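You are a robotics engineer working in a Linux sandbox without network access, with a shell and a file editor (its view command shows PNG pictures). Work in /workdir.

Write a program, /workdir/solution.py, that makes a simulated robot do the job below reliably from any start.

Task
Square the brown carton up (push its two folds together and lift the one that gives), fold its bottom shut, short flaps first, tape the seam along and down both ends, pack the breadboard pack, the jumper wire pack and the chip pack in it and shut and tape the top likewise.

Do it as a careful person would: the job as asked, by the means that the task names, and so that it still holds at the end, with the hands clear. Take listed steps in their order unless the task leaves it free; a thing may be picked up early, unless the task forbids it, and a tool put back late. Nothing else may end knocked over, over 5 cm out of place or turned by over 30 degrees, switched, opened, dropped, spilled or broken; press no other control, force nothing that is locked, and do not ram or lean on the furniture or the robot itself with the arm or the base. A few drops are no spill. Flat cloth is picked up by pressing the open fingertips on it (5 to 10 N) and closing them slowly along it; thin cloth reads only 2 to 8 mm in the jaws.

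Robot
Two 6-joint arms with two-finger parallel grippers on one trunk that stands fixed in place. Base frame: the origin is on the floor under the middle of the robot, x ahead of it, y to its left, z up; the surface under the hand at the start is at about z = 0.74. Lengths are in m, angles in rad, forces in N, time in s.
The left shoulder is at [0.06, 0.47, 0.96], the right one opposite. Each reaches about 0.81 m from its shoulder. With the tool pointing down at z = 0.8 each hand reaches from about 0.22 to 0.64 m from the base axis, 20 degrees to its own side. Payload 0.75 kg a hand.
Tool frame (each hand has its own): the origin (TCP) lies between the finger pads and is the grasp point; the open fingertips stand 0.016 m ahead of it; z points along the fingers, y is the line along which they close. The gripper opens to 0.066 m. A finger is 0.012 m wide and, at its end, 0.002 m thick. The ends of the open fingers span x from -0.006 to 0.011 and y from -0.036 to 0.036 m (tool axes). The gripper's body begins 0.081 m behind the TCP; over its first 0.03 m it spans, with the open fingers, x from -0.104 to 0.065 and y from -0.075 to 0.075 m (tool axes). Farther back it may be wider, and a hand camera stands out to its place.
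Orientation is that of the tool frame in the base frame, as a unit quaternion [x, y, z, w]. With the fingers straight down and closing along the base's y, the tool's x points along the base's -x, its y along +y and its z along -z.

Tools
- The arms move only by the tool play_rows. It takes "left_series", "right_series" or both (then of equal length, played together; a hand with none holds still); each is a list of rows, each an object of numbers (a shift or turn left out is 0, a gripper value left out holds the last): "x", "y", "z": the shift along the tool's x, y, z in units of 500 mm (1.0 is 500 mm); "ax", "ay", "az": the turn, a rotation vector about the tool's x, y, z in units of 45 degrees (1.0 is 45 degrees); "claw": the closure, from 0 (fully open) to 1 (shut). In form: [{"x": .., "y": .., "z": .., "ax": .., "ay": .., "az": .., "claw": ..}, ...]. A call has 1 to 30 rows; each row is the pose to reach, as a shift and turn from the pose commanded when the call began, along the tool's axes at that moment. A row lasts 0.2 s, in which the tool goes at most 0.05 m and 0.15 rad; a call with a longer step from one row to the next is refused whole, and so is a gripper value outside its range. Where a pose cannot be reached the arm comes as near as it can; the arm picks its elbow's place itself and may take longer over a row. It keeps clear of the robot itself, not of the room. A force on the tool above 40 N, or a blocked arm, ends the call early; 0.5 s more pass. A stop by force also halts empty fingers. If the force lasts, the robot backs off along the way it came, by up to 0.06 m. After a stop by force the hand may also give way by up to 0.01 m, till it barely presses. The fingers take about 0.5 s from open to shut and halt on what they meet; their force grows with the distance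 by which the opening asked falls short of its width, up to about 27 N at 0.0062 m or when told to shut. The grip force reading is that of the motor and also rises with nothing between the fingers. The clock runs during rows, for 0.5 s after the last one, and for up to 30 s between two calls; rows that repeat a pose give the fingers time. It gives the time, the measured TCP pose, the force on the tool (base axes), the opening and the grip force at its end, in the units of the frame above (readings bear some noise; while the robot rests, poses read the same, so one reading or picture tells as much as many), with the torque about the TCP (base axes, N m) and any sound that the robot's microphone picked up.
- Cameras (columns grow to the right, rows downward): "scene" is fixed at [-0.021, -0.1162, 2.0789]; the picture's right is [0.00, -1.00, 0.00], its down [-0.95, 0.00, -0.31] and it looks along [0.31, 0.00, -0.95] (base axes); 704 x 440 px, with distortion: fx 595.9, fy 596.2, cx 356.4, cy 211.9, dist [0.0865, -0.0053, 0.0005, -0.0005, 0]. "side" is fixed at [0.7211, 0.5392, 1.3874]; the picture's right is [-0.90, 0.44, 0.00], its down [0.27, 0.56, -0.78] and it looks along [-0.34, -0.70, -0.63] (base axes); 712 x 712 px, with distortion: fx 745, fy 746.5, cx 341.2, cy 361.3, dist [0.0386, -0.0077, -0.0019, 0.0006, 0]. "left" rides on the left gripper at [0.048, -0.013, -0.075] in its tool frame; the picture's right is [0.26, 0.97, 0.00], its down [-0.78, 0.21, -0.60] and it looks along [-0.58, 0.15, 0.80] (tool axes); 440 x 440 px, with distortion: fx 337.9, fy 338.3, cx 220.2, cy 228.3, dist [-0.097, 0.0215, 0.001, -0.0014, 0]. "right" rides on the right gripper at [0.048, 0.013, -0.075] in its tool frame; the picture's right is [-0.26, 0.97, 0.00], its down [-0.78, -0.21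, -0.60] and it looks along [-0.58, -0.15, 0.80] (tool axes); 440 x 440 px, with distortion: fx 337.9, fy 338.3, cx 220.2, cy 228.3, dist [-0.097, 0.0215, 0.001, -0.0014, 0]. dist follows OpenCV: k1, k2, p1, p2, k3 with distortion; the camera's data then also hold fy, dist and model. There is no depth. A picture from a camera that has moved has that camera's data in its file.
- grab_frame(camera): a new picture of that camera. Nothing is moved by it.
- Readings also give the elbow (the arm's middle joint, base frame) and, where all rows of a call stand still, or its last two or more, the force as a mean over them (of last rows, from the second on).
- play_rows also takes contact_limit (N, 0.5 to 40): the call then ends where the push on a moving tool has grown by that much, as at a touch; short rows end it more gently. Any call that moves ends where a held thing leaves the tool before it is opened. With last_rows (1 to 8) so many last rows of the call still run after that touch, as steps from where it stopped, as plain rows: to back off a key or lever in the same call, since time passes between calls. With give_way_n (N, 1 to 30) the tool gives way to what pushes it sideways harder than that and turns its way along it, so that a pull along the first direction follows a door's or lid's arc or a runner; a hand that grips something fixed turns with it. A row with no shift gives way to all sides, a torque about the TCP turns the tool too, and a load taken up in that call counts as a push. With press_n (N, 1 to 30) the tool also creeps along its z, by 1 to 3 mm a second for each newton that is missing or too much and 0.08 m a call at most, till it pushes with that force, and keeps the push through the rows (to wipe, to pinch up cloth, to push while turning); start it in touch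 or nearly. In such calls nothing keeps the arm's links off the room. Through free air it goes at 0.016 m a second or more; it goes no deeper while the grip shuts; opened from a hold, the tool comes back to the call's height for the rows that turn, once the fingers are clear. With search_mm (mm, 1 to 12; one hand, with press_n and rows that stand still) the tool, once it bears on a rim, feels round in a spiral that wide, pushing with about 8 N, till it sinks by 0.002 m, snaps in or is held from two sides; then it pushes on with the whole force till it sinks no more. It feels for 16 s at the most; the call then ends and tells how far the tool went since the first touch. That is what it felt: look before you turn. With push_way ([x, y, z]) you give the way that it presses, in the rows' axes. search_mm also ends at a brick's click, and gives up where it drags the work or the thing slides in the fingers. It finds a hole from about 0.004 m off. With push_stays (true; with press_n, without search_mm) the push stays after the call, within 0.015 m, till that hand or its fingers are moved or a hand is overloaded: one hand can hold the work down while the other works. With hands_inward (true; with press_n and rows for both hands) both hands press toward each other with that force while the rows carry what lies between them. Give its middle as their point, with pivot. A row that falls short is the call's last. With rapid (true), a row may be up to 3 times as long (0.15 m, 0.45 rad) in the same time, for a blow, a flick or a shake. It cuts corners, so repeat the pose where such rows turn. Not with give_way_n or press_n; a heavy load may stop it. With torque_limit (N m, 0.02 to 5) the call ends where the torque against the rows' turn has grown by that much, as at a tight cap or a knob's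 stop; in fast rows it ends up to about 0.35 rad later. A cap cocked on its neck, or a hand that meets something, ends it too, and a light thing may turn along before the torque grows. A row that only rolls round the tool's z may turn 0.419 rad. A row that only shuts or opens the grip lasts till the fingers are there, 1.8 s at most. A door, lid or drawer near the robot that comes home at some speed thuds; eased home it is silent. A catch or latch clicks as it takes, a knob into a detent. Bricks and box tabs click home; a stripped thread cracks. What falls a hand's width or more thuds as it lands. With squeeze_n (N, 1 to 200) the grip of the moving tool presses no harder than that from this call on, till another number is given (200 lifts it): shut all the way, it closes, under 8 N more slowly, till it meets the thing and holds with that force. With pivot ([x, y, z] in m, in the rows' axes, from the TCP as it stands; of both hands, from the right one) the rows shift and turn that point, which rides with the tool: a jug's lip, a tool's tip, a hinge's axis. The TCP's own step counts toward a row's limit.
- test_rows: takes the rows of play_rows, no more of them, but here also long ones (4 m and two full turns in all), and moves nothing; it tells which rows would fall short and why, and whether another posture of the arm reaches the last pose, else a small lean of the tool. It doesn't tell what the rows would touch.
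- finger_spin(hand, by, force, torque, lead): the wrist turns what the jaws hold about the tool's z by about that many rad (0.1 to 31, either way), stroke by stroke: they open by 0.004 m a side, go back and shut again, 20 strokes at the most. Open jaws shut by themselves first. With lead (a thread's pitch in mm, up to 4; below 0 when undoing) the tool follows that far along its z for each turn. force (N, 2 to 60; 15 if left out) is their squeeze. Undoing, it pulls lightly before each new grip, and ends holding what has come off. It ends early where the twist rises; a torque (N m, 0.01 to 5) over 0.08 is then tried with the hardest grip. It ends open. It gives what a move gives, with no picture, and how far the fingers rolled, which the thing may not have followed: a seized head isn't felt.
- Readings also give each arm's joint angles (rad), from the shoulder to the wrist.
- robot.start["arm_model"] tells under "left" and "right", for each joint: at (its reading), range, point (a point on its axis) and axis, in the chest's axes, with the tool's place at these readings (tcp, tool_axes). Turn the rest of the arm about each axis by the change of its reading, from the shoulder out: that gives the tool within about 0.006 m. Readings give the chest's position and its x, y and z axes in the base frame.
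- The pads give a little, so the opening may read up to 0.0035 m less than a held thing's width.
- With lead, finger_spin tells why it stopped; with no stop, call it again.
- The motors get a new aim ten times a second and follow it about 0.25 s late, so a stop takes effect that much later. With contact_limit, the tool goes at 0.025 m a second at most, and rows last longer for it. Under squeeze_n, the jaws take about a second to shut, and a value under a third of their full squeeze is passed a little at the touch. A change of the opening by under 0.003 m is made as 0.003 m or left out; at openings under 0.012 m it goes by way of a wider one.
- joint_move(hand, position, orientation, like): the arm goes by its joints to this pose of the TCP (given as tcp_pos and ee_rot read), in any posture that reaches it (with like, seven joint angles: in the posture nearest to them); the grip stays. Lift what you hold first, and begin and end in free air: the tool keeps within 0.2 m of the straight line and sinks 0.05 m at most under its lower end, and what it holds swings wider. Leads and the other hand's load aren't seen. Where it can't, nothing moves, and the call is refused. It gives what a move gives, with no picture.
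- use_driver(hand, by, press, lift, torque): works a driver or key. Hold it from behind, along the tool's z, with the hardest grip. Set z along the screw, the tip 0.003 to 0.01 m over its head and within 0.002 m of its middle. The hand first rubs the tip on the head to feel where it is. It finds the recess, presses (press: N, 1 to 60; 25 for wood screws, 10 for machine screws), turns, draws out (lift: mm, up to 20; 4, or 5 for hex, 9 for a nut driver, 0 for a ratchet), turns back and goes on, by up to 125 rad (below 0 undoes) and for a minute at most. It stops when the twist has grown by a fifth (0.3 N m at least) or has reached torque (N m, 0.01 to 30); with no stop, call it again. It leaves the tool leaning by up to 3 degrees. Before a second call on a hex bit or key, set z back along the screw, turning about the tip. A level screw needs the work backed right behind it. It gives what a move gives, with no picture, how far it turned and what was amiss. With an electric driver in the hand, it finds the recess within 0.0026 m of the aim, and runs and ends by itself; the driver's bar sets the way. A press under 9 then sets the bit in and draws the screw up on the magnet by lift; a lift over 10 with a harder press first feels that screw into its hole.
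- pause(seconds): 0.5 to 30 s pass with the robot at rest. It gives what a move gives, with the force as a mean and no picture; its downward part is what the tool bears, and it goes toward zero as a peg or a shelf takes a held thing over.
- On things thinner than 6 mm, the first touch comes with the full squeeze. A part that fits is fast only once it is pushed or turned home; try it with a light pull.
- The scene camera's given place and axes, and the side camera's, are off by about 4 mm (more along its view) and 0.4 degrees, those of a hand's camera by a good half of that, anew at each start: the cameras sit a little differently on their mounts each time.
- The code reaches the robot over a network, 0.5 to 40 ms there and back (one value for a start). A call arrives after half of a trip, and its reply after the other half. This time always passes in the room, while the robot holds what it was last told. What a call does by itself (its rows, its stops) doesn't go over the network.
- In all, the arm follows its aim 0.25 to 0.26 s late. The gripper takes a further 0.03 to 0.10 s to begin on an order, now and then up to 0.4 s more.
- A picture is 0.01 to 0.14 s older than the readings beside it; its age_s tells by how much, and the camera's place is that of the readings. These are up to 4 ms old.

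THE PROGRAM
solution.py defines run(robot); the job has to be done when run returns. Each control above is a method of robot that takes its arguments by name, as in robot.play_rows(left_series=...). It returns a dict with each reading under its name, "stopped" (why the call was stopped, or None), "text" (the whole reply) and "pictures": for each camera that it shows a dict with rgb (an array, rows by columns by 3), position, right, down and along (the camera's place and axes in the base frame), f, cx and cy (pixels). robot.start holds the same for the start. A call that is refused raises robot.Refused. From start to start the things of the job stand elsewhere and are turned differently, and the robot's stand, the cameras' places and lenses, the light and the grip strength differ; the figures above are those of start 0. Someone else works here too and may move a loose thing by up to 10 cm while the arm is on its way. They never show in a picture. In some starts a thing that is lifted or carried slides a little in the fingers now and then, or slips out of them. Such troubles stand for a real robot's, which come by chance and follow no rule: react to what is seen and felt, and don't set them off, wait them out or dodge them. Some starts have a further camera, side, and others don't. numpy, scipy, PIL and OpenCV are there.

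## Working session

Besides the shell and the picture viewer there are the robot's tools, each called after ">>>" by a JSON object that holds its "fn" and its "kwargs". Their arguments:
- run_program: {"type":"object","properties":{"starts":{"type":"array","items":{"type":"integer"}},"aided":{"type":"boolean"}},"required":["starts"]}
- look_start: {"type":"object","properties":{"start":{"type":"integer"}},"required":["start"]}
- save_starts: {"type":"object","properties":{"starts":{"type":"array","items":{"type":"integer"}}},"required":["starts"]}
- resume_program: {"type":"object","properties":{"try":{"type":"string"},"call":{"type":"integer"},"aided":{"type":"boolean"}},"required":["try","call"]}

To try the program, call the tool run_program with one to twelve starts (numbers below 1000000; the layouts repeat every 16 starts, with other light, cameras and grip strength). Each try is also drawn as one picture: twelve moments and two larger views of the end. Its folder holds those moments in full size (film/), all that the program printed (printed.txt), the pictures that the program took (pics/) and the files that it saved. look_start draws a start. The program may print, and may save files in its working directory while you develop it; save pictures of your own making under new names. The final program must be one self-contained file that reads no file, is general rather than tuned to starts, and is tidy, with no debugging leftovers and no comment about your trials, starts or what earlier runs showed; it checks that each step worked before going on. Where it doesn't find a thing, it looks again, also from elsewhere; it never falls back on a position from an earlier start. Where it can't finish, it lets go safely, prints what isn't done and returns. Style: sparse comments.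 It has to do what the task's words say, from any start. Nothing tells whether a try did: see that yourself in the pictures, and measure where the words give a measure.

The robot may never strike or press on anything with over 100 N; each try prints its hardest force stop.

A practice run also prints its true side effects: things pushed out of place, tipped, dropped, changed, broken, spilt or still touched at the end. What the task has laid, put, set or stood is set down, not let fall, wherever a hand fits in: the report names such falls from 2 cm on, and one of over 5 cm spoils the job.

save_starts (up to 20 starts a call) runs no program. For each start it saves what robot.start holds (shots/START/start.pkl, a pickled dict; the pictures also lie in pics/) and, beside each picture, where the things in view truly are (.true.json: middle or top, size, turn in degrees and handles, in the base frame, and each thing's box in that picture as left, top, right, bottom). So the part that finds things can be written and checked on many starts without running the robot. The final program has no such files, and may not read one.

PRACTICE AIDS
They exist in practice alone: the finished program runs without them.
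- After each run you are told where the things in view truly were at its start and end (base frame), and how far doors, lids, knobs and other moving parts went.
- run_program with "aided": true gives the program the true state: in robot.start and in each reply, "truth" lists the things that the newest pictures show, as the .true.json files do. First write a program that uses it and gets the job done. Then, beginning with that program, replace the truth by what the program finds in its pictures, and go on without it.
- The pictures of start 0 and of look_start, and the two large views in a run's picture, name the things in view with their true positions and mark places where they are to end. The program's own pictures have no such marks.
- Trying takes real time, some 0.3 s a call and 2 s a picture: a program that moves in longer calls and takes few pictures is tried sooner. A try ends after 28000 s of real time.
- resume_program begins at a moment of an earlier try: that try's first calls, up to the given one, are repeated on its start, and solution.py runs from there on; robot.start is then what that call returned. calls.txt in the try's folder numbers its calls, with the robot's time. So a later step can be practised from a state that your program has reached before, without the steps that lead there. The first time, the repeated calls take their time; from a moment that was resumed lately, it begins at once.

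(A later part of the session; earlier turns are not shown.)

```bash
cd /workdir; cat p/a_geo.py p/b_arms.py
```

```text
import copy
import math

import cv2
import numpy as np
from scipy import ndimage
from scipy.optimize import least_squares, minimize
from scipy.spatial.transform import Rotation as Rot

HANDS = ("left", "right")
SIDE = {"left": 1.0, "right": -1.0}
TABLE = 0.74
DOWN = np.diag([-1.0, 1.0, -1.0])


def V(*a):
    return np.array(a, float)


X, Y, UP = V(1, 0, 0), V(0, 1, 0), V(0, 0, 1)


def unit(v):
    return np.asarray(v, float) / np.linalg.norm(v)


def rv(v):
    return Rot.from_rotvec(v).as_matrix()


def rlog(R):
    return Rot.from_matrix(R).as_rotvec()


def turn(axis, a):
    c, s = math.cos(a), math.sin(a)
    if axis == 0:
        return np.array([[1, 0, 0], [0, c, -s], [0, s, c]])
    if axis == 1:
        return np.array([[c, 0, s], [0, 1, 0], [-s, 0, c]])
    return np.array([[c, -s, 0], [s, c, 0], [0, 0, 1]])


def Rx(deg):
    return turn(0, math.radians(deg))


def Ry(deg):
    return turn(1, math.radians(deg))


def Rz(deg):
    return turn(2, math.radians(deg))


def cos(deg):
    return math.cos(math.radians(deg))


def sin(deg):
    return math.sin(math.radians(deg))


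def tan(deg):
    return math.tan(math.radians(deg))


def frame(z, y):
    z = unit(z)
    y = unit(y - z * np.dot(y, z))
    return np.column_stack([np.cross(y, z), y, z])


def leaning(h, tilt):
    """The hand points down and leans out to its own side."""
    return Rx(-SIDE[h] * tilt) @ DOWN


# Arm kinematics

SHOULDER = {"left": V(0.06, 0.47, 0.96), "right": V(0.06, -0.47, 0.96)}
UPPER, BENT, FORE, HAND = math.hypot(0.3, 0.06), math.atan2(0.06, 0.3), 0.3, 0.2
LIMITS = np.array([[-3.05, 3.05], [-1.81, 1.22], [0.04, 3.1], [-3.05, 3.05], [-1.83, 2.19], [-3.05, 3.05]])
TOOL0 = np.array([[0, 0, 1.0], [0, 1, 0], [-1, 0, 0]])


def joints_of(reply, h):
    q, s = reply[h + "_joint angles"], -SIDE[h]
    return V(s * q[0], q[1], q[3], s * q[4], q[5], s * q[6])


def chain(h, q):
    """The joints' axes, points on them, and the tool's pose."""
    R1 = turn(2, q[0])
    elbow = SHOULDER[h] + R1 @ turn(1, q[1]) @ V(0.06, 0, 0.3)
    R3 = R1 @ turn(1, q[1] + q[2] - math.pi / 2)
    wrist = elbow + R3[:, 0] * FORE
    R4 = R3 @ turn(0, q[3])
    R = R4 @ turn(1, q[4]) @ turn(0, q[5]) @ TOOL0
    axes = np.array([UP, R1[:, 1], R1[:, 1], R3[:, 0], R4[:, 1], R[:, 2]])
    points = np.array([SHOULDER[h], SHOULDER[h], elbow, wrist, wrist, wrist])
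    return axes, points, wrist + R[:, 2] * HAND, R


def fk(h, q):
    return chain(h, q)[2:]


def postures(h, p, R):
    w = p - R[:, 2] * HAND - SHOULDER[h]
    r, d = math.hypot(w[0], w[1]), np.linalg.norm(w)
    if not 0.1 < d < UPPER + FORE - 1e-4:
        return []
    q1 = math.atan2(w[1], w[0])
    q2 = math.atan2(r, w[2]) - math.acos((UPPER ** 2 + d * d - FORE ** 2) / (2 * UPPER * d)) - BENT
    q3 = math.acos((d * d - UPPER ** 2 - FORE ** 2) / (2 * UPPER * FORE)) + BENT
    M = (turn(2, q1) @ turn(1, q2 + q3 - math.pi / 2)).T @ R @ TOOL0.T
    return [V(q1, q2, q3, math.atan2(s * M[1, 0], -s * M[2, 0]), s * math.acos(np.clip(M[0, 0], -1, 1)),
              math.atan2(s * M[0, 1], s * M[0, 2])) for s in (1, -1)]


def ik(h, p, R, near):
    return min(postures(h, p, R), key=lambda q: np.abs(q - near).sum(), default=None)


def posture(h, p, R):
    """The joint angles for a pose, with the forearm rolled as little as its limits allow."""
    return min(postures(h, p, R), key=lambda q: (margin(q) < 0.05, abs(q[3]) - 0.7 * (q[4] > 0)), default=None)


def margin(q):
    return -9.0 if q is None else float(min((q - LIMITS[:, 0]).min(), (LIMITS[:, 1] - q).min()))


# Moving the arms

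SAG = V(0, -0.0135, -0.0095, 0, 0, 0)
RUB = 0.85 * V(0.0027, 0.0115, 0.0095, 0.0035, 0.0035, 0.003)
STIFF = V(70, 225, 225, 70, 130, 9)


class Trouble(Exception):
    pass


def capped(v, most):
    return v * min(1.0, most / max(np.linalg.norm(v), 1e-9))


class Arm:
    """What one arm is to do: its point `tip` (tool axes) belongs at `at`, turned as `R`, and pushes with `press`.
    `lead` and `twist` are small corrections learnt from the readings."""

    def __init__(self, side, reply):
        self.side = side
        self.read(reply)
        self.tip = np.zeros(3)
        self.restart(self.tcp, self.axes)

    def restart(self, p, R):
        self.cmd = self.aim = (p, R)
        self.at, self.R = p + R @ self.tip, R
        self.goal, self.drift = ik(self.side, p, R, self.q), np.zeros(6)
        self.goal = self.q if self.goal is None else self.goal
        self.lead, self.twist, self.press, self.pressed = np.zeros((4, 3))
        self.yields = False

    def read(self, reply):
        h = self.side
        self.tcp = V(*reply[h + "_tcp_pos"])
        self.axes = Rot.from_quat(reply[h + "_ee_rot"]).as_matrix()
        self.push = -V(*reply[h + "_contact_force"])
        self.width = reply[h + "_width"]
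        self.q = joints_of(reply, h)

    @property
    def pos(self):
        return self.tcp + self.axes @ self.tip

    def use(self, tip):
        self.at = self.at + self.R @ (tip - self.tip)
        self.lead = self.lead + (rv(self.twist) - np.eye(3)) @ self.R @ (tip - self.tip)
        self.tip = tip

    def pose(self):
        R = rv(self.twist) @ self.R
        return self.at + self.lead - R @ self.tip, R

    def order(self, p, R, press):
        """The command that brings the soft joints to this pose against sag, friction and the push."""
        q = ik(self.side, p, R, self.goal)
        if margin(q) < 0.03 or np.abs(q - self.goal).max() > 0.9:
            raise Trouble(f"the {self.side} arm cannot reach {np.round(p, 3)}")
        self.drift = np.clip(self.drift + (q - self.goal) / 0.002, -1, 1)
        self.goal, self.aim, self.pressed = q, (p, R), press
        axes, points = chain(self.side, q)[:2]
        return fk(self.side, q + SAG + RUB * self.drift + np.cross(axes, p + R @ self.tip - points) @ press / STIFF)

    def trim(self, by_force=True, gain=0.7, most=0.007):
        """Correct by the last reading: by the place, and along the push by the force."""
        miss, along = self.at - self.pos, np.zeros(3)
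        if self.yields:
            way = unit(self.press)
            lack = ((self.pressed - self.push) @ way) * (0.0017 - 0.0011 * way[2] ** 2) * by_force
            along = way * np.clip(self.lead @ way + gain * np.clip(lack, -0.012, 0.012), -0.03, 0.03)
            self.lead, miss = self.lead - way * (self.lead @ way), miss - way * (miss @ way)
        self.lead = along + capped(self.lead + gain * miss, most)
        self.twist = capped(self.twist + gain * rlog(self.R @ self.axes.T), 0.04)

    def rebase(self):
        """Take the place reached as the aim, with the command unchanged."""
        self.lead, self.at = self.lead + self.at - self.pos, self.pos

    def relax(self):
        self.at = self.pos
        self.lead, self.twist, self.press = np.zeros((3, 3))


class Arms:
    def __init__(self, robot):
        self.robot = robot
        self.arm = {h: Arm(h, robot.start) for h in HANDS}
        self.left, self.right = self.arm["left"], self.arm["right"]

    def take(self, reply):
        self.reply = reply
        for a in self.arm.values():
            a.read(reply)

    def play(self, paths, **options):
        """paths: hand -> one (position, axes, claw) for each row. False if the robot stopped."""
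        n = max(map(len, paths.values()))
        trial = {h: copy.copy(self.arm[h]) for h in paths}
        orders = {h: [] for h in paths}
        for k in range(n):
            legs, parts = {}, 1
            for h, a in trial.items():
                p, R, claw = paths[h][min(k, len(paths[h]) - 1)]
                (p0, R0), a.cmd = a.cmd, a.order(p, R, a.pressed + (a.press - a.pressed) / min(n - k, max(3 - k, 1)))
                legs[h] = (p0, R0, a.cmd[0] - p0, rlog(R0.T @ a.cmd[1]), claw)
                parts = max(parts, math.ceil(np.linalg.norm(legs[h][2]) / 0.048), math.ceil(np.linalg.norm(legs[h][3]) / 0.145))
            for h, (p0, R0, shift, spin, claw) in legs.items():
                orders[h] += [(p0 + shift * s, R0 @ rv(spin * s), claw) for s in np.arange(1, parts + 1) / parts]
        n = max(map(len, orders.values()))
        for i in range(0, n, 30):
            series = {}
            for h, path in orders.items():
                a = self.arm[h]
                p0, R0 = a.cmd
                rows = series[h + "_series"] = []
                for p, R, claw in path[i:i + 30]:
                    step = np.r_[R0.T @ (p - p0) / 0.5, rlog(R0.T @ R) / (math.pi / 4)]
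                    rows.append(dict(zip(("x", "y", "z", "ax", "ay", "az"), map(float, step))))
                    if claw is not None:
                        rows[-1]["claw"] = float(claw)
                a.cmd, a.goal, a.aim, a.drift, a.pressed = (p, R), trial[h].goal, trial[h].aim, trial[h].drift, trial[h].pressed
            self.take(self.robot.play_rows(**series, **options))
            if self.reply["stopped"]:
                for h in paths:
                    self.arm[h].restart(self.arm[h].tcp, self.arm[h].axes)
                return False
        return True

    def go(self, ways, step=0.035, hold=0, **options):
        """ways: hand -> waypoint or list of them, each (place, axes, claw); None keeps. Hands go in step."""
        ways = {h: w if isinstance(w, list) else [w] for h, w in ways.items()}
        paths = {h: [] for h in ways}
        last = {h: self.arm[h].aim for h in ways}
        for k in range(max(map(len, ways.values()))):
            legs, n = {}, 1
            for h, way in ways.items():
                a = self.arm[h]
                at, R, claw = (*way[min(k, len(way) - 1)], None, None, None)[:3]
                a.at, a.R = a.at if at is None else at, a.R if R is None else R
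                (p0, R0), (p1, R1) = last[h], a.pose()
                legs[h] = (p0 + R0 @ a.tip, p1 + R1 @ a.tip, R0, rlog(R0.T @ R1), claw)
                far = max(np.linalg.norm(p1 - p0), np.linalg.norm(legs[h][1] - legs[h][0]))
                n = max(n, math.ceil(far / step), math.ceil(np.linalg.norm(legs[h][3]) / min(0.11, 6 * step)))
                last[h] = (p1, R1)
            for h, (t0, t1, R0, spin, claw) in legs.items():
                for s in np.arange(1, n + 1) / n:
                    R = R0 @ rv(spin * s)
                    paths[h].append((t0 + (t1 - t0) * s - R @ self.arm[h].tip, R, claw))
        return self.play({h: path + path[-1:] * hold for h, path in paths.items()}, **options)

    def steer(self, ways, push={}, brace={}, step=0.02, by_force=True, **options):
        """Like go, after a correction by the last reading. push: hand -> force that it is to keep up,
        brace: hand -> force that it is to bear in its place."""
        for h in ways:
            a = self.arm[h]
            a.press, a.yields = push.get(h, brace.get(h, np.zeros(3))), h in push
            a.trim(by_force)
        return self.go(ways, step, **options)

    def settle(self, hands=HANDS, within=0.0015, push={}, tries=4):
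        for _ in range(tries):
            off = []
            for h in hands:
                a = self.arm[h]
                miss = a.at - a.pos
                if h in push:
                    way = unit(push[h])
                    miss += way * ((np.linalg.norm(push[h]) - a.push @ way) * 0.0008 - miss @ way)
                off.append(np.linalg.norm(miss))
            if max(off) < within:
                return
            self.steer({h: () for h in hands}, push)

    def feel(self, hands, way=-UP, force=5.0, far=0.04, step=0.003):
        """Creep on till each hand bears on something; gives the places, None for no touch."""
        rest = {h: self.arm[h].push @ way for h in hands}
        found = {}
        for _ in range(math.ceil(far / step)):
            self.go({h: (self.arm[h].at + way * step,) for h in hands if h not in found})
            found.update({h: self.arm[h].pos for h in hands if h not in found and self.arm[h].push @ way > rest[h] + force})
            if len(found) == len(hands):
                break
        return {h: found.get(h) for h in hands}

    def swing(self, goals):
        """Go by the joints through free air. goals: hand -> (place, axes, claw)."""
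        spans, n = {}, 1
        for h, goal in goals.items():
            a = self.arm[h]
            a.relax()
            a.at, a.R, claw = (*goal, None)[:3]
            q0, q1 = a.goal, posture(h, *a.pose())
            if margin(q1) < 0.03:
                raise Trouble(f"the {h} arm cannot reach {np.round(a.at, 3)}")
            spans[h] = (q0, q1, claw)
            poses = [fk(h, q0 + (q1 - q0) * s) for s in np.linspace(0, 1, 21)]
            for (p0, R0), (p1, R1) in zip(poses, poses[1:]):
                n = max(n, math.ceil(20 * np.linalg.norm(p1 - p0) / 0.04), math.ceil(20 * np.linalg.norm(rlog(R0.T @ R1)) / 0.12))
        return self.play({h: [(*fk(h, q0 + (q1 - q0) * k / n), claw) for k in range(1, n + 1)]
                          for h, (q0, q1, claw) in spans.items()})

    def travel(self, h, p, R):
        """A joint move of the TCP, which also sets the commanded pose anew."""
        a, s = self.arm[h], -SIDE[h]
        q = posture(h, p, R)
        self.take(self.robot.joint_move(hand=h, position=list(map(float, p)),
                                        orientation=list(map(float, Rot.from_matrix(R).as_quat())),
                                        like=list(map(float, (s * q[0], q[1], 0, q[2], s * q[3], q[4], s * q[5])))))
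        a.tip = np.zeros(3)
        a.restart(p, R)
```

```bash
cd /workdir; cat p/m_job.py p/z_dev.py; cat dev/x3.py; cat mk
```

```text
# The job

LONG, SHORT, HIGH, FLAP, BOARD = 0.2, 0.14, 0.101, 0.07, 0.0037
REST = {"left": V(0.3, 0.25, 1.03), "right": V(0.3, -0.42, 1.03)}
POINT = V(0, 0, 0.012)
ENDS = LONG / 2 + BOARD


class Job(Arms):
    def rest(self, hands=HANDS):
        for h in hands:
            self.arm[h].use(np.zeros(3))
        self.swing({h: (REST[h], DOWN) for h in hands})

    def pinch_folds(self, O, W):
        L, R = self.left, self.right
        ey = W[:, 1]
        L.use(V(0, -0.002, 0.012))
        R.use(V(0, -0.033, 0.012))
        self.swing({"left": (O + 0.118 * ey + 0.07 * UP, W @ leaning("left", 34), 1),
                    "right": (O - 0.258 * ey + 0.07 * UP, W @ leaning("right", 33), 0)})
        self.steer({h: (a.at - 0.053 * UP,) for h, a in self.arm.items()})
        self.steer({h: () for h in HANDS})
        floor = self.feel(HANDS)
        self.floor = {h: floor[h][2] for h in HANDS}
        for h, rise in (("left", 0.0025), ("right", 0.008)):
            a = self.arm[h]
            a.at = V(*a.at[:2], floor[h][2] + rise)
        self.go({h: () for h in HANDS})
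        for _ in range(2):
            self.steer({h: () for h in HANDS})
        for _ in range(5):
            self.steer({"left": (L.at - ey * 0.0038,), "right": (R.at + ey * 0.0034,)})
        for _ in range(15):
            if R.push @ ey > 7:
                break
            force = ey * max(R.push @ ey + 2.5, 1)
            self.steer({"left": (), "right": (R.at + ey * 0.001,)}, {"right": force}, {"left": -force})

    def pop(self, W):
        """Push the folds together and lift the right one till the carton gives."""
        L, R = self.left, self.right
        ey = W[:, 1]
        span, force = np.linalg.norm(R.pos - L.pos), 12.5
        L.at = V(*L.pos[:2], L.at[2])
        for _ in range(25):
            way = unit(L.at - R.pos)
            high = R.at[2] > self.floor["right"] + 0.069
            force += high
            rise = 0.007 * np.cross(W[:, 0], way) * (R.push @ way > 9 and not high)
            self.steer({"left": (), "right": (R.at + rise,)}, {"right": way * force}, {"left": -ey * max(R.push @ ey, 0)})
            if span - np.linalg.norm(R.pos - L.pos) > 0.008 or force > 19:
                break
        tell(self, "pop", hands=HANDS)
        R.relax()

    def square(self, O, W):
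        L, R = self.left, self.right
        ey = W[:, 1]
        self.pinch_folds(O, W)
        hinge = V(*R.pos[:2], self.floor["right"] + 0.005) + ey * SHORT
        arc = lambda angle: hinge + SHORT * (UP * sin(angle) - ey * cos(angle))
        self.pop(W)
        for angle in (40, 50, 60, 70, 80, 88, 94):
            self.steer({"left": (), "right": (arc(angle), W @ leaning("right", min(33, 60 - 0.55 * angle)))},
                       brace={"right": unit(L.at - arc(angle)) * 5, "left": -ey * 4}, step=0.008)
        tell(self, "90", hands=HANDS)
        down = {"right": -UP * 12}
        R.rebase()
        self.steer({"right": (None, W @ leaning("right", -1))}, down, step=0.008, by_force=False)
        R.use(V(0, 0.033, 0.014))
        self.steer({"right": (None, W @ leaning("right", -9))}, down, step=0.008, by_force=False)
        tell(self, "press", "side", hands=HANDS)
        L.relax()
        self.go({"left": (L.at + ey * 0.02 + UP * 0.01,)}, 0.01)
        self.go({"left": [(L.at + ey * 0.05 + UP * 0.05,), (L.at + ey * 0.12 + UP * 0.2,)]})
        top = R.at
        hinge = hinge + top - arc(94)
        for angle in (104, 114, 124, 132, 137):
            self.steer({"right": (arc(angle),)}, {"right": -UP * min(12, 40 - angle / 4)}, step=0.008, by_force=False)
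            tell(self, angle, hands=["right"])
        R.relax()
        self.go({"right": [(arc(angle) + UP * (137 - angle) / 2500,) for angle in range(125, 84, -10)]}, 0.012)
        self.go({"right": (R.at + UP * 0.08,)})
        self.rest()
        tell(self, "square", "side")

    def shove(self, c, W, far):
        """Push the lying carton to the right, low on its left wall."""
        L, ey = self.left, W[:, 1]
        L.use(POINT)
        foot = V(*c[:2], TABLE + 0.018) + ey * ENDS
        self.swing({"left": (foot + ey * 0.03 + UP * 0.06, W @ leaning("left", 36), 1)})
        self.steer({"left": (foot + ey * 0.02,)})
        self.steer({"left": (foot - ey * far,)}, step=0.01)
        self.go({"left": (L.at + ey * 0.05 + UP * 0.06,)})

    def clasp_pose(self, h, W, roll, tilt):
        inward = -SIDE[h] * Y
        z = inward * cos(tilt) - UP * sin(tilt)
        return W @ Ry(roll) @ frame(z, np.cross(z, -(UP * cos(tilt) + inward * sin(tilt))))

    def clasp(self, c, W, roll, tilt):
        """Take the carton between the fingertips of both hands, by its end walls."""
        u = W[:, 1]
        for a in self.arm.values():
            a.use(V(0, 0, 0.014))
        self.swing({h: (c + SIDE[h] * u * (ENDS + 0.06) + UP * 0.12, self.clasp_pose(h, W, roll, tilt), 0.25) for h in HANDS})
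        self.steer({h: (c + SIDE[h] * u * (ENDS + 0.03),) for h in HANDS}, step=0.03)
        self.steer({h: (c + SIDE[h] * u * (ENDS + 0.012),) for h in HANDS})
        self.steer({h: (c + SIDE[h] * u * ENDS,) for h in HANDS}, step=0.006)
        for force in (3, 5, 7, 7):
            self.carry([(c, W, roll, tilt)], 0.006, force)

    def carry(self, way, step=0.02, force=7.0):
        L, R = self.left, self.right
        u = unit(L.at - R.at)
        drift = (L.at - L.pos + R.at - R.pos) @ u / 2
        lack = np.clip(((R.pressed - L.pressed) - (R.push - L.push)) @ u / 2 * 0.0018, -0.008, 0.008)
        for h, a in self.arm.items():
            along = a.lead @ u
            a.lead, a.yields = a.lead - u * along, False
            a.at, keep = a.at + u * ((a.pos - a.at) @ u), a.at
            a.trim()
            a.at = keep
            a.lead = a.lead + u * np.clip(along + 0.7 * (drift - SIDE[h] * lack), -0.025, 0.025)
            a.lead = rv(np.cross(u, way[-1][1][:, 1])) @ a.lead
            a.press = -SIDE[h] * way[-1][1][:, 1] * force
        self.go({h: [(c + SIDE[h] * W[:, 1] * ENDS, self.clasp_pose(h, W, roll, tilt)) for c, W, roll, tilt in way] for h in HANDS}, step)

    def unclasp(self):
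        u = unit(self.left.at - self.right.at)
        for a in self.arm.values():
            a.relax()
        self.go({h: (a.at + SIDE[h] * u * 0.012,) for h, a in self.arm.items()}, 0.004)
        self.go({h: [(a.at + SIDE[h] * u * 0.025,), (a.at + SIDE[h] * u * 0.03 + UP * 0.12, rv(np.cross(UP, u) * -0.4 * SIDE[h]) @ a.R)] for h, a in self.arm.items()})

    def flap_point(self, c, out, reach, radius, angle):
        """A point on a flap's outer face; c is the middle of the rim."""
        return c + out * (reach - radius * sin(angle)) + UP * radius * cos(angle)

    def fold_short(self, c, W):
        u, v = W[:, 1], W[:, 0]
        at = lambda h, r, angle: self.flap_point(c - UP * 0.0045, SIDE[h] * u, LONG / 2, r, angle)
        for a in self.arm.values():
            a.use(POINT)
        self.swing({h: (at(h, 0.06, -35) + UP * 0.08, W @ leaning(h, 25), 1) for h in HANDS})
        self.steer({h: (at(h, 0.06, -25),) for h in HANDS})
        self.steer({h: (at(h, 0.055, -10),) for h in HANDS})
        for angle in range(10, 141, 20):
            k = np.clip((angle - 50) / 70, 0, 1)
            self.steer({h: (at(h, 0.052 - 0.017 * k, angle - 4), W @ leaning(h, 25 - 5 * k)) for h in HANDS}, step=0.01)
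            if angle > 80: tell(self, angle, "side" if angle in (130,) else None, hands=HANDS)
        self.go({h: (a.at + UP * 0.12 + SIDE[h] * u * 0.02, W @ leaning(h, 25)) for h, a in self.arm.items()})

    def flap_grip(self, h, c, W, angle, back=0.0, out=0.0):
        """The right hand's pose at the right end of the far long flap, or the left's at the left end of the near one."""
        u, v = -SIDE[h] * W[:, 1], -SIDE[h] * W[:, 0]
        along, normal = UP * cos(angle) - v * sin(angle), v * cos(angle) + UP * sin(angle)
        tilt = 75 if h == "left" else 60
        R = frame(u * sin(tilt) - along * cos(tilt), -SIDE[h] * normal)
        return c + v * (SHORT + BOARD) / 2 - u * 0.077 + along * 0.05 + normal * out - R[:, 2] * back, R

    def fold_long(self, c0, W0, c, W):
        """The right hand takes the far long flap, moves the carton to c, W and folds that flap while the
        left keeps the short flaps down. Then the left folds the near one and is left holding both."""
        L, R = self.left, self.right
        u, v = W[:, 1], W[:, 0]
        near = lambda r, angle: self.flap_point(c, -v, SHORT / 2, r, angle) + BOARD * (UP * sin(angle) - v * cos(angle))
        R.use(np.zeros(3))
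        self.swing({"right": (*self.flap_grip("right", c0, W0, 0, 0.07), 0)})
        self.steer({"right": self.flap_grip("right", c0, W0, 0)})
        self.steer({"right": (None, None, 1)}, hold=4)
        self.go({"right": self.flap_grip("right", c + UP * 0.002, W, 0)}, 0.01)
        L.use(V(0, -0.0345, 0.015))
        spot = c - u * 0.047
        self.swing({"left": (spot + UP * 0.13 + u * 0.12, W @ leaning("left", 25), 0)})
        self.steer({"left": [(spot + UP * 0.075 + u * 0.05,), (spot + UP * 0.06 + v * 0.015,)], "right": self.flap_grip("right", c, W, 0)})
        self.steer({"left": [(spot - UP * 0.004 + v * 0.015,), (spot - UP * 0.006 - v * 0.004,)]}, step=0.008)
        for angle in (20, 40):
            self.steer({"right": self.flap_grip("right", c, W, angle)}, step=0.012)
        self.go({"left": [(L.at + UP * 0.06 + u * 0.01,), (L.at + UP * 0.13 + u * 0.1,)]}, 0.015)
        self.steer({"right": [self.flap_grip("right", c, W, angle) for angle in (54, 70)]}, step=0.012)
        L.use(np.zeros(3))
        self.swing({"left": (*self.flap_grip("left", c, W, 0, 0.07), 0)})
        self.steer({"left": self.flap_grip("left", c, W, 0)})
        self.steer({"left": (None, None, 1)}, hold=4)
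        for angle in (25, 50, 72):
            self.steer({"left": self.flap_grip("left", c, W, angle)}, step=0.012)
        self.go({"left": self.flap_grip("left", c, W, 42)}, 0.02)
        self.go({"left": (None, None, 0.5)}, hold=3)
        self.go({"left": self.flap_grip("left", c, W, 42, 0.08)}, 0.02)
        tell(self, "free", hands=HANDS)
        L.use(V(0, -0.0335, 0.015))
        self.swing({"left": (near(0.037, 34) + UP * 0.06, W @ leaning("left", 38) @ Rz(90), 0)})
        self.steer({"left": (near(0.037, 34) + UP * 0.01,)})
        for angle in (50, 72):
            self.steer({"left": (near(0.037, angle),)}, brace={"left": -UP * (angle - 40) / 3}, step=0.008)
            tell(self, angle, hands=HANDS)
        self.go({"right": (*self.flap_grip("right", c, W, 70, 0, 0.004), 0.7)}, hold=3)
        self.go({"right": self.flap_grip("right", c, W, 70, 0.08, 0.006)}, 0.015)
        tell(self, "off", "side", hands=HANDS)
        self.steer({"left": (near(0.037, 90),)}, {"left": -UP * 26}, step=0.008, by_force=False)
        tell(self, "long", "side", hands=HANDS)
import pickle as _pk, base64 as _b64, zlib as _z
np.set_printoptions(precision=4, suppress=True, linewidth=150)
LOG = []; MARKS = {}
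def ff(v, k=1): return ','.join(f'{x*k:.0f}' for x in v)
class Done(Exception): pass
class Spy:
    def __init__(s, robot, n=0): s.r = robot; s.start = robot.start; s.Refused = robot.Refused; s.n = n; s.truth = robot.start.get('truth', []); s.job = None; s.last = robot.start
    def __getattr__(s, name):
        def call(**kw):
            r = getattr(s.r, name)(**kw); s.n += 1
            if 'truth' in r: s.truth = r['truth']
            if name == 'grab_frame': LOG.append(('pic', s.n, kw['camera'], {k: v for k, v in s.last.items() if k not in ('pictures', 'text')}, r['pictures'][kw['camera']], r.get('truth')))
            elif name != 'test_rows':
                s.last = r
                LOG.append(('move', {h: s.job.arm[h].cmd for h in HANDS}, {k: v for k, v in r.items() if k != 'pictures'}, s.n, {h: (a.at, a.R, a.tip) for h, a in s.job.arm.items()}))
                if r.get('heard') == 'rip': print('~', end='')
                if r['stopped']: print(f'STOP@{s.n}', r['stopped'][:70])
                for l in r.get('text', '').split('\n'):
                    if l and not l.startswith(('time_s', 'left_', 'right_', 'left joints', 'right joints', 'heard: rip', 'chest', 'stops so', 'stopped')): print(f'NOTE@{s.n}', l[:140])
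            return r
        return call
def truth(J, cam=None):
    if cam: J.robot.grab_frame(camera=cam)
    return {t['name'].replace('brown carton ', ''): t for t in J.robot.truth}
def tell(J, tag='', cam=None, hands=(), gun=False):
    T = truth(J, cam); s = f'<{tag}@{J.robot.n}> '
    for n, t in sorted(T.items()):
        k = ''.join(w[0] for w in n.split())
        if 'now' in t and (k == 'lw' or (k[-1] == 'f' and abs(t['now']) > 1.9) or (k == 'rw' and 'left wall' not in T)): s += f"{k}={t['now']:.0f} "
    for n in ('brown carton', 'red tape gun')[:1 + gun]:
        if n in T: s += f"| {ff(T[n]['centre'], 1000)} y{T[n].get('yaw'):.0f} t{T[n].get('tilt')} "
    for h in hands: a = J.arm[h]; s += f'| {h[0].upper()} {ff(a.pos, 1000)} e {ff(a.pos - a.at, 1000)} P {ff(a.push)} '
    print(s); return T
def mark(J, name):
    MARKS[name] = (J.robot.n, _pk.dumps({k: ({h: a.__dict__ for h, a in v.items()} if k == 'arm' else v) for k, v in J.__dict__.items() if k not in ('robot', 'left', 'right', 'reply')}))
def devrun(robot, stages):
    spy = Spy(robot, RESUME[1] if RESUME else 0)
    if RESUME:
        J = Job.__new__(Job); J.__dict__.update(_pk.loads(_z.decompress(_b64.b64decode(RESUME[2])))); J.robot = spy
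        for h in HANDS: a = Arm.__new__(Arm); a.__dict__.update(J.arm[h]); J.arm[h] = a; setattr(J, h, a)
        names = [s[0] for s in stages]; stages = stages[names.index(RESUME[0]):]
    else: J = Job(spy)
    spy.job = J
    try:
        for name, f in stages:
            mark(J, name); f(J)
        mark(J, 'end')
    except Done: print('gave up')
    finally:
        _pk.dump(LOG, open('log.pkl', 'wb')); _pk.dump(MARKS, open('marks.pkl', 'wb'))
exec_ok=1
EYE={'left':(V(0.048,-0.013,-0.075),unit(V(-0.58,0.15,0.8))),'right':(V(0.048,0.013,-0.075),unit(V(-0.58,-0.15,0.8)))}
def s_home(J):
    for h in HANDS: J.travel(h, REST[h], DOWN)
def s_views(J):
    truth(J,'scene'); truth(J,'side')
    for l,r in ((((0.33,0.1,0.98),Rz(-20)),((0.33,-0.25,0.98),Rz(20))),
                (((0.35,0.12,0.92),Rx(-35)@Rz(-30)),((0.35,-0.33,0.92),Rx(35)@Rz(30))),
                (((0.4,0.08,0.95),Rx(-25)@Rz(-100)),((0.4,-0.3,0.95),Rx(25)@Rz(100))),
                (((0.3,0.15,0.98),Ry(25)@Rz(-10)),((0.3,-0.2,0.98),Ry(25)))):
        J.swing({'left':(V(*l[0]),l[1]@DOWN),'right':(V(*r[0]),r[1]@DOWN)}); truth(J,'left'); truth(J,'right')
    J.rest()
def s_pick(J):
    T=truth(J,'side'); T.update(truth(J,'scene')); t=T['jumper wire pack']; y=(t['yaw']+135)%180-135
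    A=Rz(y)@DOWN; p=V(*t['centre']); g=T.get('red tape gun') or G0; B=Rz(g['yaw'])@Ry(-38)@DOWN; q=V(*g['centre'])+Rz(g['yaw'])@V(-0.047,-0.018,-0.003)
    J.swing({'left':(p+UP*0.08,A,0),'right':(q+UP*0.08,B,0)}); truth(J,'left'); truth(J,'right'); T=truth(J,'side')
    t=T['jumper wire pack']; y=(t['yaw']+135)%180-135; A=Rz(y)@DOWN; p=V(*t['centre'])
    J.steer({'left':(p+UP*0.06,A)}); J.steer({'left':(p+UP*0.008,),'right':(q,)}); J.steer({h:(None,None,1) for h in HANDS},hold=5)
    J.go({'left':(p+UP*0.15,),'right':(q+UP*0.25,)}); truth(J,'scene')
def s_move(J):
    import random; random.seed(1); U=random.uniform
    for k in range(22):
        goals={}
        for h in HANDS:
            for _ in range(500):
                p=V(U(0.3,0.5),U(0,0.2),U(0.88,1.0)) if h=='left' else V(U(0.3,0.45),U(-0.42,-0.25),U(1.02,1.1))
                R=Rx(-U(0,70))@Ry(U(-40,20))@Rz(U(-120,120))@DOWN if h=='left' else Rz(U(-10,40))@Ry(U(-50,0))@Rx(U(-15,15))@DOWN
                q=posture(h,p,R)
                if margin(q)>0.3 and q[4]>0.4 and abs(q[3])<1.6: break
            goals[h]=(p,R)
        J.swing(goals)
        if 'jumper wire pack' not in truth(J) or 'red tape gun' not in truth(J): truth(J,'side' if k%2 else 'scene')
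        if k%5==0: truth(J,'scene')
def run(robot):
    global G0; G0=[t for t in robot.start['truth'] if 'gun' in t['name']][0]
    devrun(robot,[('home',s_home),('views',s_views),('pick',s_pick),('move',s_move)])
#!/usr/bin/env python3
# mk EXPERIMENT.py [RUN MARK [AS]]: build a dev solution.py, optionally resuming at a mark of a run
import sys,glob,pickle,base64,zlib
a=sys.argv[1:]; res=None
if len(a)>1:
    R=glob.glob(f'/workdir/runs/{int(a[1]):03d}_*')[0]; n,st=pickle.load(open(R+'/marks.pkl','rb'))[a[2]]
    res=(a[-1],n,base64.b64encode(zlib.compress(st)).decode()); print('resume',R.split('/')[-1],n)
s=''.join(open(f).read() for f in sorted(glob.glob('/workdir/p/*.py')))+f'RESUME={res!r}\n'+open(a[0]).read()
open('/workdir/solution.py','w').write(s)
```

```bash
cd /workdir; cat dev/x.py; cat dev/util.py dev/env.py dev/mock.py; cat dev/camerr.py
```

```text
import os
def s_home(J):
    for h in HANDS: J.travel(h, REST[h], DOWN)
def s_square(J):
    t=truth(J,'scene')['brown carton']; J.square(V(*t['centre'][:2],TABLE),Rz(t['yaw']+90)); check(J)
def s_turn(J):
    t=truth(J,'side')['brown carton']; J.shove(V(*t['centre']),Rz(t['yaw']+90),0.07); J.rest(['left'])
    t=truth(J,'side')['brown carton']; W=Rz(t['yaw']+90); c=V(*t['centre'][:2],0.826)-W[:,1]*0.008
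    J.clasp(c,W,90,0); I=np.eye(3)
    J.carry([(c+UP*0.03,W,90,0)]); J.carry([(V(0.38,-0.13,0.88),I,90,0)])
    c2=V(0.38,-0.13,0.9)
    for r in range(15,91,15): J.carry([(c2,I,90+r,-r/9)],step=0.012)
    tell(J,'turned',hands=HANDS)
    J.carry([(c2-UP*0.03,I,180,-10)],step=0.01); J.carry([(c2-UP*0.041,I,180,-10)],step=0.005); tell(J,'down',hands=HANDS)
    J.unclasp(); J.rest(); tell(J,'free','side')
def check(J,lo=70):
    T=truth(J,'side'); w=T.get('left wall') or T.get('right wall') or T['back wall']
    assert lo<w['now']<180-lo
def boxpose(J,z):
    T=truth(J,'scene'); T.update(truth(J,'side')); t=T['brown carton']; W=Rz(t['yaw']+90)
    if W[1,1]<0: W=W@Rz(180)
    f=V(*t['centre']); o=[T[k] for k in ('inside top','back wall','left wall','right wall') if k in T]
    c=f+W[:,0]*0.072*np.sign((V(*o[0]['centre'])-f)@W[:,0])
    if t['centre'][2]<0.77: c,W=getattr(J,'box',(V(0.38,-0.12,0),Rz(0)))
    print('box',ff(c,1000),t['yaw'],t['tilt']); return V(*c[:2],z),W
def s_short(J):
    J.fold_short(*boxpose(J,0.9115)); J.rest(); tell(J,'short','side')
def s_long(J):
    b=boxpose(J,0.913) if J.robot.n>1 and 'mock' not in os.getcwd() else (V(0.358,-0.107,0.913),Rz(0))
    J.box=V(0.36,-0.09,0.913),Rz(38); J.fold_long(*b,*J.box); J.rest(['right']); tell(J,'long','side')
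ROLLER=V(0.141,-0.05,0); RR=0.0125
def truegun(t,R0):
    c=V(*t['centre']); hd=V(*t['handles'][0])-c
    def res(x):
        R=rv(x)@R0; y=math.radians(t['yaw'])
        return np.r_[(R@V(-0.0935,-0.0175,0)-hd)/0.0005,(math.degrees(math.acos(np.clip(R[2,2],-1,1)))-t['tilt'])/0.4,(R[1,0]*math.cos(y)-R[0,0]*math.sin(y))/0.01,x/0.2]
    return c,rv(least_squares(res,np.zeros(3)).x)@R0
def gun_now(J): return truegun(truth(J)['red tape gun'],J.right.axes@J.TG.T)
def learn(J):
    R=J.right; c,G=gun_now(J); J.TG=G.T@R.axes; R.use(R.axes.T@(c+G@ROLLER-R.tcp))
def gunR(J,W,lean): return W@np.column_stack([-UP,-Y,-X])@Rz(lean)@J.TG
def gtell(J,tag,cam=None):
    T=truth(J,cam); c,G=gun_now(J); R=J.right; c0,W=J.box; r=c+G@ROLLER
    slip=np.degrees(rlog(G.T@R.axes@J.TG.T)); b=T.get('brown carton')
    print(f'<{tag}@{J.robot.n}> ro',ff(W.T@(r-c0),1000),'slip',ff(-slip),'e',ff(W.T@(R.pos-R.at),1000),'P',ff(W.T@R.push),f'w{R.width*1000:.0f} | box',*(b and (ff(W.T@(V(*b['centre'])-c0)+V(0.072,0,0.052),1000),int(b['yaw']+90),b['tilt']) or ()),*[f"{''.join(w[0] for w in k.split())}={t['now']:.0f}" for k,t in T.items() if k[-4:]=='flap' and k[:2] in('ba','fr') and t['now']>20],*[k for k in T if 'tape' in k and k!='red tape gun'])
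def s_gun(J):
    R=J.right; J.steer({'left':(J.left.at-UP*0.003,)},brace={'left':-UP*18}); tell(J,'h',hands=['left']); t=dict(centre=[0.502,-0.425,0.769],yaw=23); G=Rz(t['yaw']); J.TG=Ry(-38)@DOWN; R.use(np.zeros(3))
    p=V(*t['centre'])+G@V(-0.047,-0.018,-0.003); A=G@J.TG
    J.swing({'right':(p-A[:,2]*0.03+UP*0.07,A,0)}); J.steer({'right':(p,)}); J.steer({'right':(None,None,1)},hold=5)
    J.steer({'right':(p+UP*0.24,)},brace={'right':UP*4.5}); gtell(J,'lifted','side'); learn(J)
    T=truth(J); t=T['brown carton']; W=Rz(t['yaw']+90)
    if t['centre'][2]>0.8: J.box=V(*t['centre'][:2],0.913)+W[:,0]*0.072,W
    c,W=J.box
    J.swing({'right':(c-W[:,1]*(ENDS+0.05)+UP*0.09,gunR(J,W,18))}); J.steer({'right':(c-W[:,1]*(ENDS+0.04)-UP*0.04,gunR(J,W,16))},brace={'right':UP*4.5}); gtell(J,'ready','side')
def mover(J):
    c,W=J.box; u=W[:,1]; c=c+UP*0.002
    def go(uu,z,lean,fu=0,fz=0,step=0.008,tag=None,cam=None):
        J.steer({'right':(c+u*uu+UP*z,gunR(J,W,lean))},brace={'right':UP*(4.5+fz)+u*fu},step=step); gtell(J,tag or f'{uu*1000:.0f},{z*1000:.0f},{lean}',cam)
        b=truth(J).get('brown carton')
        if b and b['centre'][2]>0.8 and np.linalg.norm(V(*b['centre'])+W[:,0]*0.072-c+UP*0.054)>0.04: truth(J,'side'); raise Done
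    return go
E=ENDS+RR
def s_tape(J):
    go=mover(J)
    go(-E-0.01,-0.042,14); go(-E+0.006,-0.042,14,4); go(-E+0.006,-0.012,14,4)
    go(-E-0.002,0.022,16,0,2); go(-ENDS+0.008,0.022,16,0,1); go(-ENDS+0.008,RR,16,1,-7); go(-0.055,RR,16,1,-8,cam='left')
EYE={'left':(V(0.048,-0.013,-0.075),unit(V(-0.58,0.15,0.8))),'right':(V(0.048,0.013,-0.075),unit(V(-0.58,-0.15,0.8)))}
def look(h,target,az,down,dist):
    d=V(cos(az)*cos(down),sin(az)*cos(down),-sin(down)); R=frame(d,V(-sin(az),cos(az),0))@frame(EYE[h][1],V(0,1,0)).T
    return (target-d*dist-R@EYE[h][0],R)
def s_on(J):
    go=mover(J); L=J.left; c,W=J.box; u,v=W[:,1],W[:,0]
    L.relax(); J.go({'left':[(L.at+UP*0.012+u*0.004,),(L.at+UP*0.03+u*0.07,)]},0.015); gtell(J,'let')
    L.use(V(0.011,0,0.016)); spot=c+u*0.05+v*0.05+UP*0.003; A=W@Rz(-65)@leaning('left',45)@Rz(90)
    J.swing({'left':(spot+UP*0.03,A,1)}); J.steer({'left':(spot+UP*0.006,)}); J.steer({'left':(spot,)},{'left':-UP*16},by_force=False); tell(J,'hold','side',hands=['left'])
    go(0.0,RR,20,1,-8); go(0.09,RR,26,1,-8,cam='side')
def s_end(J):
    go=mover(J)
    go(E+0.003,0.016,32,0,0); go(E+0.003,-0.012,40,0,0,cam="side"); go(E-0.005,-0.012,40,-4,0);  go(E-0.005,-0.042,40,-4,0,cam='side')
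def s_cut(J):
    go=mover(J)
    go(E+0.005,-0.042,25,0,0); go(E+0.04,-0.04,20,0,0,cam='side')
def s_back(J):
    R=J.right; c,W=J.box; u=W[:,1]
    J.go({'right':(R.at+UP*0.13+u*0.01,)}); R.use(np.zeros(3)); G=Rz(23); p=V(0.502,-0.425,0.769)+G@V(-0.047,-0.018,-0.003); A=G@Ry(-38)@DOWN
    J.swing({'right':(V(0.42,-0.36,1.12),A)}); J.steer({'right':(p+UP*0.03,)},brace={'right':UP*4.5}); J.steer({'right':(p+UP*0.002,)},brace={'right':UP*4.5},step=0.008); gtell(J,'down','side')
    J.go({'right':(None,None,0)},hold=3); J.go({'right':(p-A[:,2]*0.04+UP*0.1,)}); J.rest(['right'])
def s_see(J):
    c,W=J.box; u=W[:,1]; c=c-u*0.02; truth(J,'side')
    for a in J.arm.values(): a.use(np.zeros(3))
    J.swing({'left':look('left',c+u*0.1-UP*0.03,-58,35,0.2),'right':look('right',c-u*0.1-UP*0.03,110,35,0.2)}); truth(J,'left'); truth(J,'right')
def run(robot): devrun(robot,[('home',s_home),('square',s_square),('turn',s_turn),('short',s_short),('long',s_long),('gun',s_gun),('tape',s_tape),('on',s_on),('far',s_end),('cut',s_cut)])
import sys,json,pickle,glob,os
sys.path.insert(0,'/workdir/dev')
from base import *
from mont import mont
from scipy.optimize import least_squares
class Cam:
    def __init__(s,d,rgb=None):
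        s.p=np.array(d['position'],float); R=np.column_stack([d['right'],d['down'],d['along']]).astype(float)
        u,_,vt=np.linalg.svd(R); s.R=u@vt
        s.K=np.array([[d['f'],0,d['cx']],[0,d.get('fy',d['f']),d['cy']],[0,0,1.]]); s.dist=np.array(d.get('dist',[0]*5),float)
        s.rgb=d.get('rgb') if rgb is None else rgb
    def proj(s,P):
        P=np.asarray(P,float); q=(P-s.p)@s.R
        x=q[...,0]/q[...,2]; y=q[...,1]/q[...,2]; r2=x*x+y*y; k1,k2,p1,p2,k3=s.dist
        f=1+k1*r2+k2*r2*r2
        return np.stack([(x*f+2*p1*x*y+p2*(r2+2*x*x))*s.K[0,0]+s.K[0,2],(y*f+p1*(r2+2*y*y)+2*p2*x*y)*s.K[1,1]+s.K[1,2]],-1)
    def ray(s,uv):
        n=cv2.undistortPoints(np.asarray(uv,float).reshape(-1,1,2),s.K,s.dist).reshape(-1,2)
        return np.c_[n,np.ones(len(n))]@s.R.T
    def onz(s,uv,z):
        r=s.ray(uv); return s.p+r*((z-s.p[2])/r[:,2])[:,None]
    def moved(s,x):
        import copy; c=copy.copy(s); c.R=rv(x[:3])@s.R; c.p=s.p+x[3:6]; return c
    def ortho(s,o,ex,ey,w,h,res):
        u,v=np.meshgrid(np.arange(w)-w/2,np.arange(h)-h/2)
        P=np.asarray(o)+u[...,None]*res*np.asarray(ex)+v[...,None]*res*np.asarray(ey)
        m=s.proj(P).astype(np.float32)
        return cv2.remap(s.rgb,m[...,0],m[...,1],cv2.INTER_CUBIC)
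def load(png):
    return Cam(json.load(open(png[:-4]+'.json')),cv2.imread(png)[...,::-1].copy())
def boxpts(t):
    s=np.array(t['size'])/2
    return np.array(t['centre'])+np.array([[a,b,c] for a in(-1,1) for b in(-1,1) for c in(-1,1)])*s@Rz(t['yaw']).T
exec(open('/workdir/dev/kin.py').read())
import glob,os
exec(''.join(open(f).read() for f in sorted(glob.glob('/workdir/p/*.py'))))
# kinematic dry run of solution.py: python3 dev/mock.py START
import sys,os,copy,runpy; sys.path.insert(0,'/workdir/dev')
from util import *
WARN=[]
class Refused(Exception): pass
class Mock:
    Refused=Refused
    def __init__(s,n):
        s.start=pickle.load(open(f'/workdir/shots/{n}/start.pkl','rb')); s.r=copy.deepcopy(s.start); s.T={}
        for f in glob.glob(f'/workdir/shots/{n}/pics/*.true.json'):
            for t in json.load(open(f))['things']: s.T[t['name']]=t
        s.start['truth']=s.r['truth']=list(s.T.values()); s.r['stopped']=None; s.held=None
        s.P={h:(V(*s.r[h+'_tcp_pos']),Rot.from_quat(s.r[h+'_ee_rot']).as_matrix()) for h in HANDS}
    def set(s,h,p,R,like=None):
        q=ik(h,p,R,joints_of(s.r,h) if like is None else like); assert margin(q)>0,(h,p,q); g=SIGN[h]
        if like is None and (abs(q[4])<0.2 or np.abs(q-joints_of(s.r,h)).max()>0.4): WARN.append((round(s.r['time_s']),h[0],round(q[4],2)))
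        s.P[h]=(p,R); s.r[h+'_tcp_pos']=list(p); s.r[h+'_ee_rot']=list(Rot.from_matrix(R).as_quat()); s.r[h+'_joint angles']=[g*q[0],q[1],0,q[2],g*q[3],q[4],g*q[5]]
        if h=='right' and s.held:
            t=s.T['red tape gun']; G=R@s.held[1]; c=p+R@s.held[0]
            t.update(centre=list(c),yaw=math.degrees(math.atan2(G[1,0],G[0,0])),tilt=math.degrees(math.acos(np.clip(G[2,2],-1,1))),handles=[list(c+G@V(-0.0935,-0.0175,0))])
    def play_rows(s,**kw):
        for h in HANDS:
            rows=kw.get(h+'_series')
            if not rows: continue
            assert len(rows)<=30
            p0,R0=s.P[h]
            for r in rows:
                p=p0+R0@V(*[r.get(k,0) for k in 'xyz'])*0.5; R=R0@rv(V(*[r.get('a'+k,0) for k in 'xyz'])*math.pi/4)
                assert np.linalg.norm(p-s.P[h][0])<0.0501*(3 if kw.get('rapid') else 1)
                s.set(h,p,R)
                if 'claw' in r:
                    s.r[h+'_width']=0.066*(1-r['claw']); t=s.T['red tape gun']
                    if h=='right' and r['claw']>0.9 and not s.held and np.linalg.norm(p-V(*t['handles'][0]))<0.06:
                        G=Rz(t['yaw']); W=G; s.held=(R.T@W@G.T@(V(*t['centre'])-p),R.T@W)
            n=len(rows)
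        s.r['time_s']+=0.5+0.2*n
        return copy.copy(s.r)
    def joint_move(s,hand,position,orientation,like=None):
        s.set(hand,V(*position),Rot.from_quat(orientation).as_matrix(),like and joints_of({hand+'_joint angles':like},hand)); return copy.copy(s.r)
    def pause(s,seconds): return copy.copy(s.r)
    def grab_frame(s,camera): return dict(pictures={camera:s.start['pictures'][camera]},truth=s.r['truth'])
os.makedirs('/tmp/mock',exist_ok=True); os.chdir('/tmp/mock')
SIGN={"left":-1,"right":1}
m=Mock(int(sys.argv[1]))
import io,contextlib,traceback
o=io.StringIO()
try:
    G={}; exec(compile(open('/workdir/solution.py').read(),'/workdir/solution.py','exec'),G)
    def read(a,r,old=G['Arm'].read):
        old(a,r); a.push=getattr(a,'pressed',np.zeros(3))
        if hasattr(a,'aim'): a.tcp,a.axes=a.aim
    G['Arm'].read=read
    def feel(J,hands,way=V(0,0,-1),force=5,far=0.04,step=0):
        J.go({h:(J.arm[h].at+way*min(0.012,far/2),) for h in hands}); return {h:J.arm[h].pos for h in hands}
    G['Arms'].feel=feel; G['check']=lambda *a:0
    if G.get('RESUME'):
        st=pickle.loads(G['_z'].decompress(G['_b64'].b64decode(G['RESUME'][2])))
        for h in HANDS: m.set(h,*st['arm'][h]['cmd'],st['arm'][h]['q'])
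        R=glob.glob('/workdir/runs/'+os.environ.get('RES','none')+'*/log.pkl')
    with contextlib.redirect_stdout(o): G['run'](m)
    print('mock ok, t=%.0f'%m.r['time_s'])
except Exception:
    print(o.getvalue()[-300:]); print(''.join(traceback.format_exc().splitlines(True)[-1:])[-300:], [l.strip() for l in traceback.format_exc().splitlines() if "solution.py" in l][1:4])
w={}
for t,h,q in WARN: w[t,h]=min(w.get((t,h),9),abs(q))
if w: print('singular:',' '.join(f'{t}{h}:{q}' for (t,h),q in w.items())[:400])
if len(sys.argv)>2: print(o.getvalue())
exec(open('dev/util.py').read())
for n in range(16):
  out=''
  S=pickle.load(open(f'shots/{n}/start.pkl','rb'))
  for cam in ('left','right','scene','side'):
    f=glob.glob(f'shots/{n}/pics/*{cam}.png')[0]; C=load(f); h,w=C.rgb.shape[:2]
    T=[t for t in json.load(open(f[:-4]+'.true.json'))['things'] if 'box' in t and 'pack' in t['name'] and 'size' in t]
    def res(x):
        c=C.moved(np.r_[x,0,0,0]); r=[]
        for t in T:
            p=c.proj(boxpts(t)); b=np.r_[p.min(0),p.max(0)]; B=np.array(t['box'])
            if B[:2].min()>2 and B[2]<w-2 and B[3]<h-2: r+=list(b-B)
        return np.r_[r,x*10]
    s=least_squares(res,np.zeros(3),loss='soft_l1'); k=len(s.fun)//4
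    A=Rot.from_quat(S[cam+'_ee_rot']).as_matrix() if cam in HANDS else C.R
    out+=f'| {cam} n{k} '+(','.join(f'{a:.1f}' for a in np.degrees(A.T@s.x))+f' r{np.abs(s.fun[:-3]).mean():.1f} ' if k else '')
  print(n,out)
```

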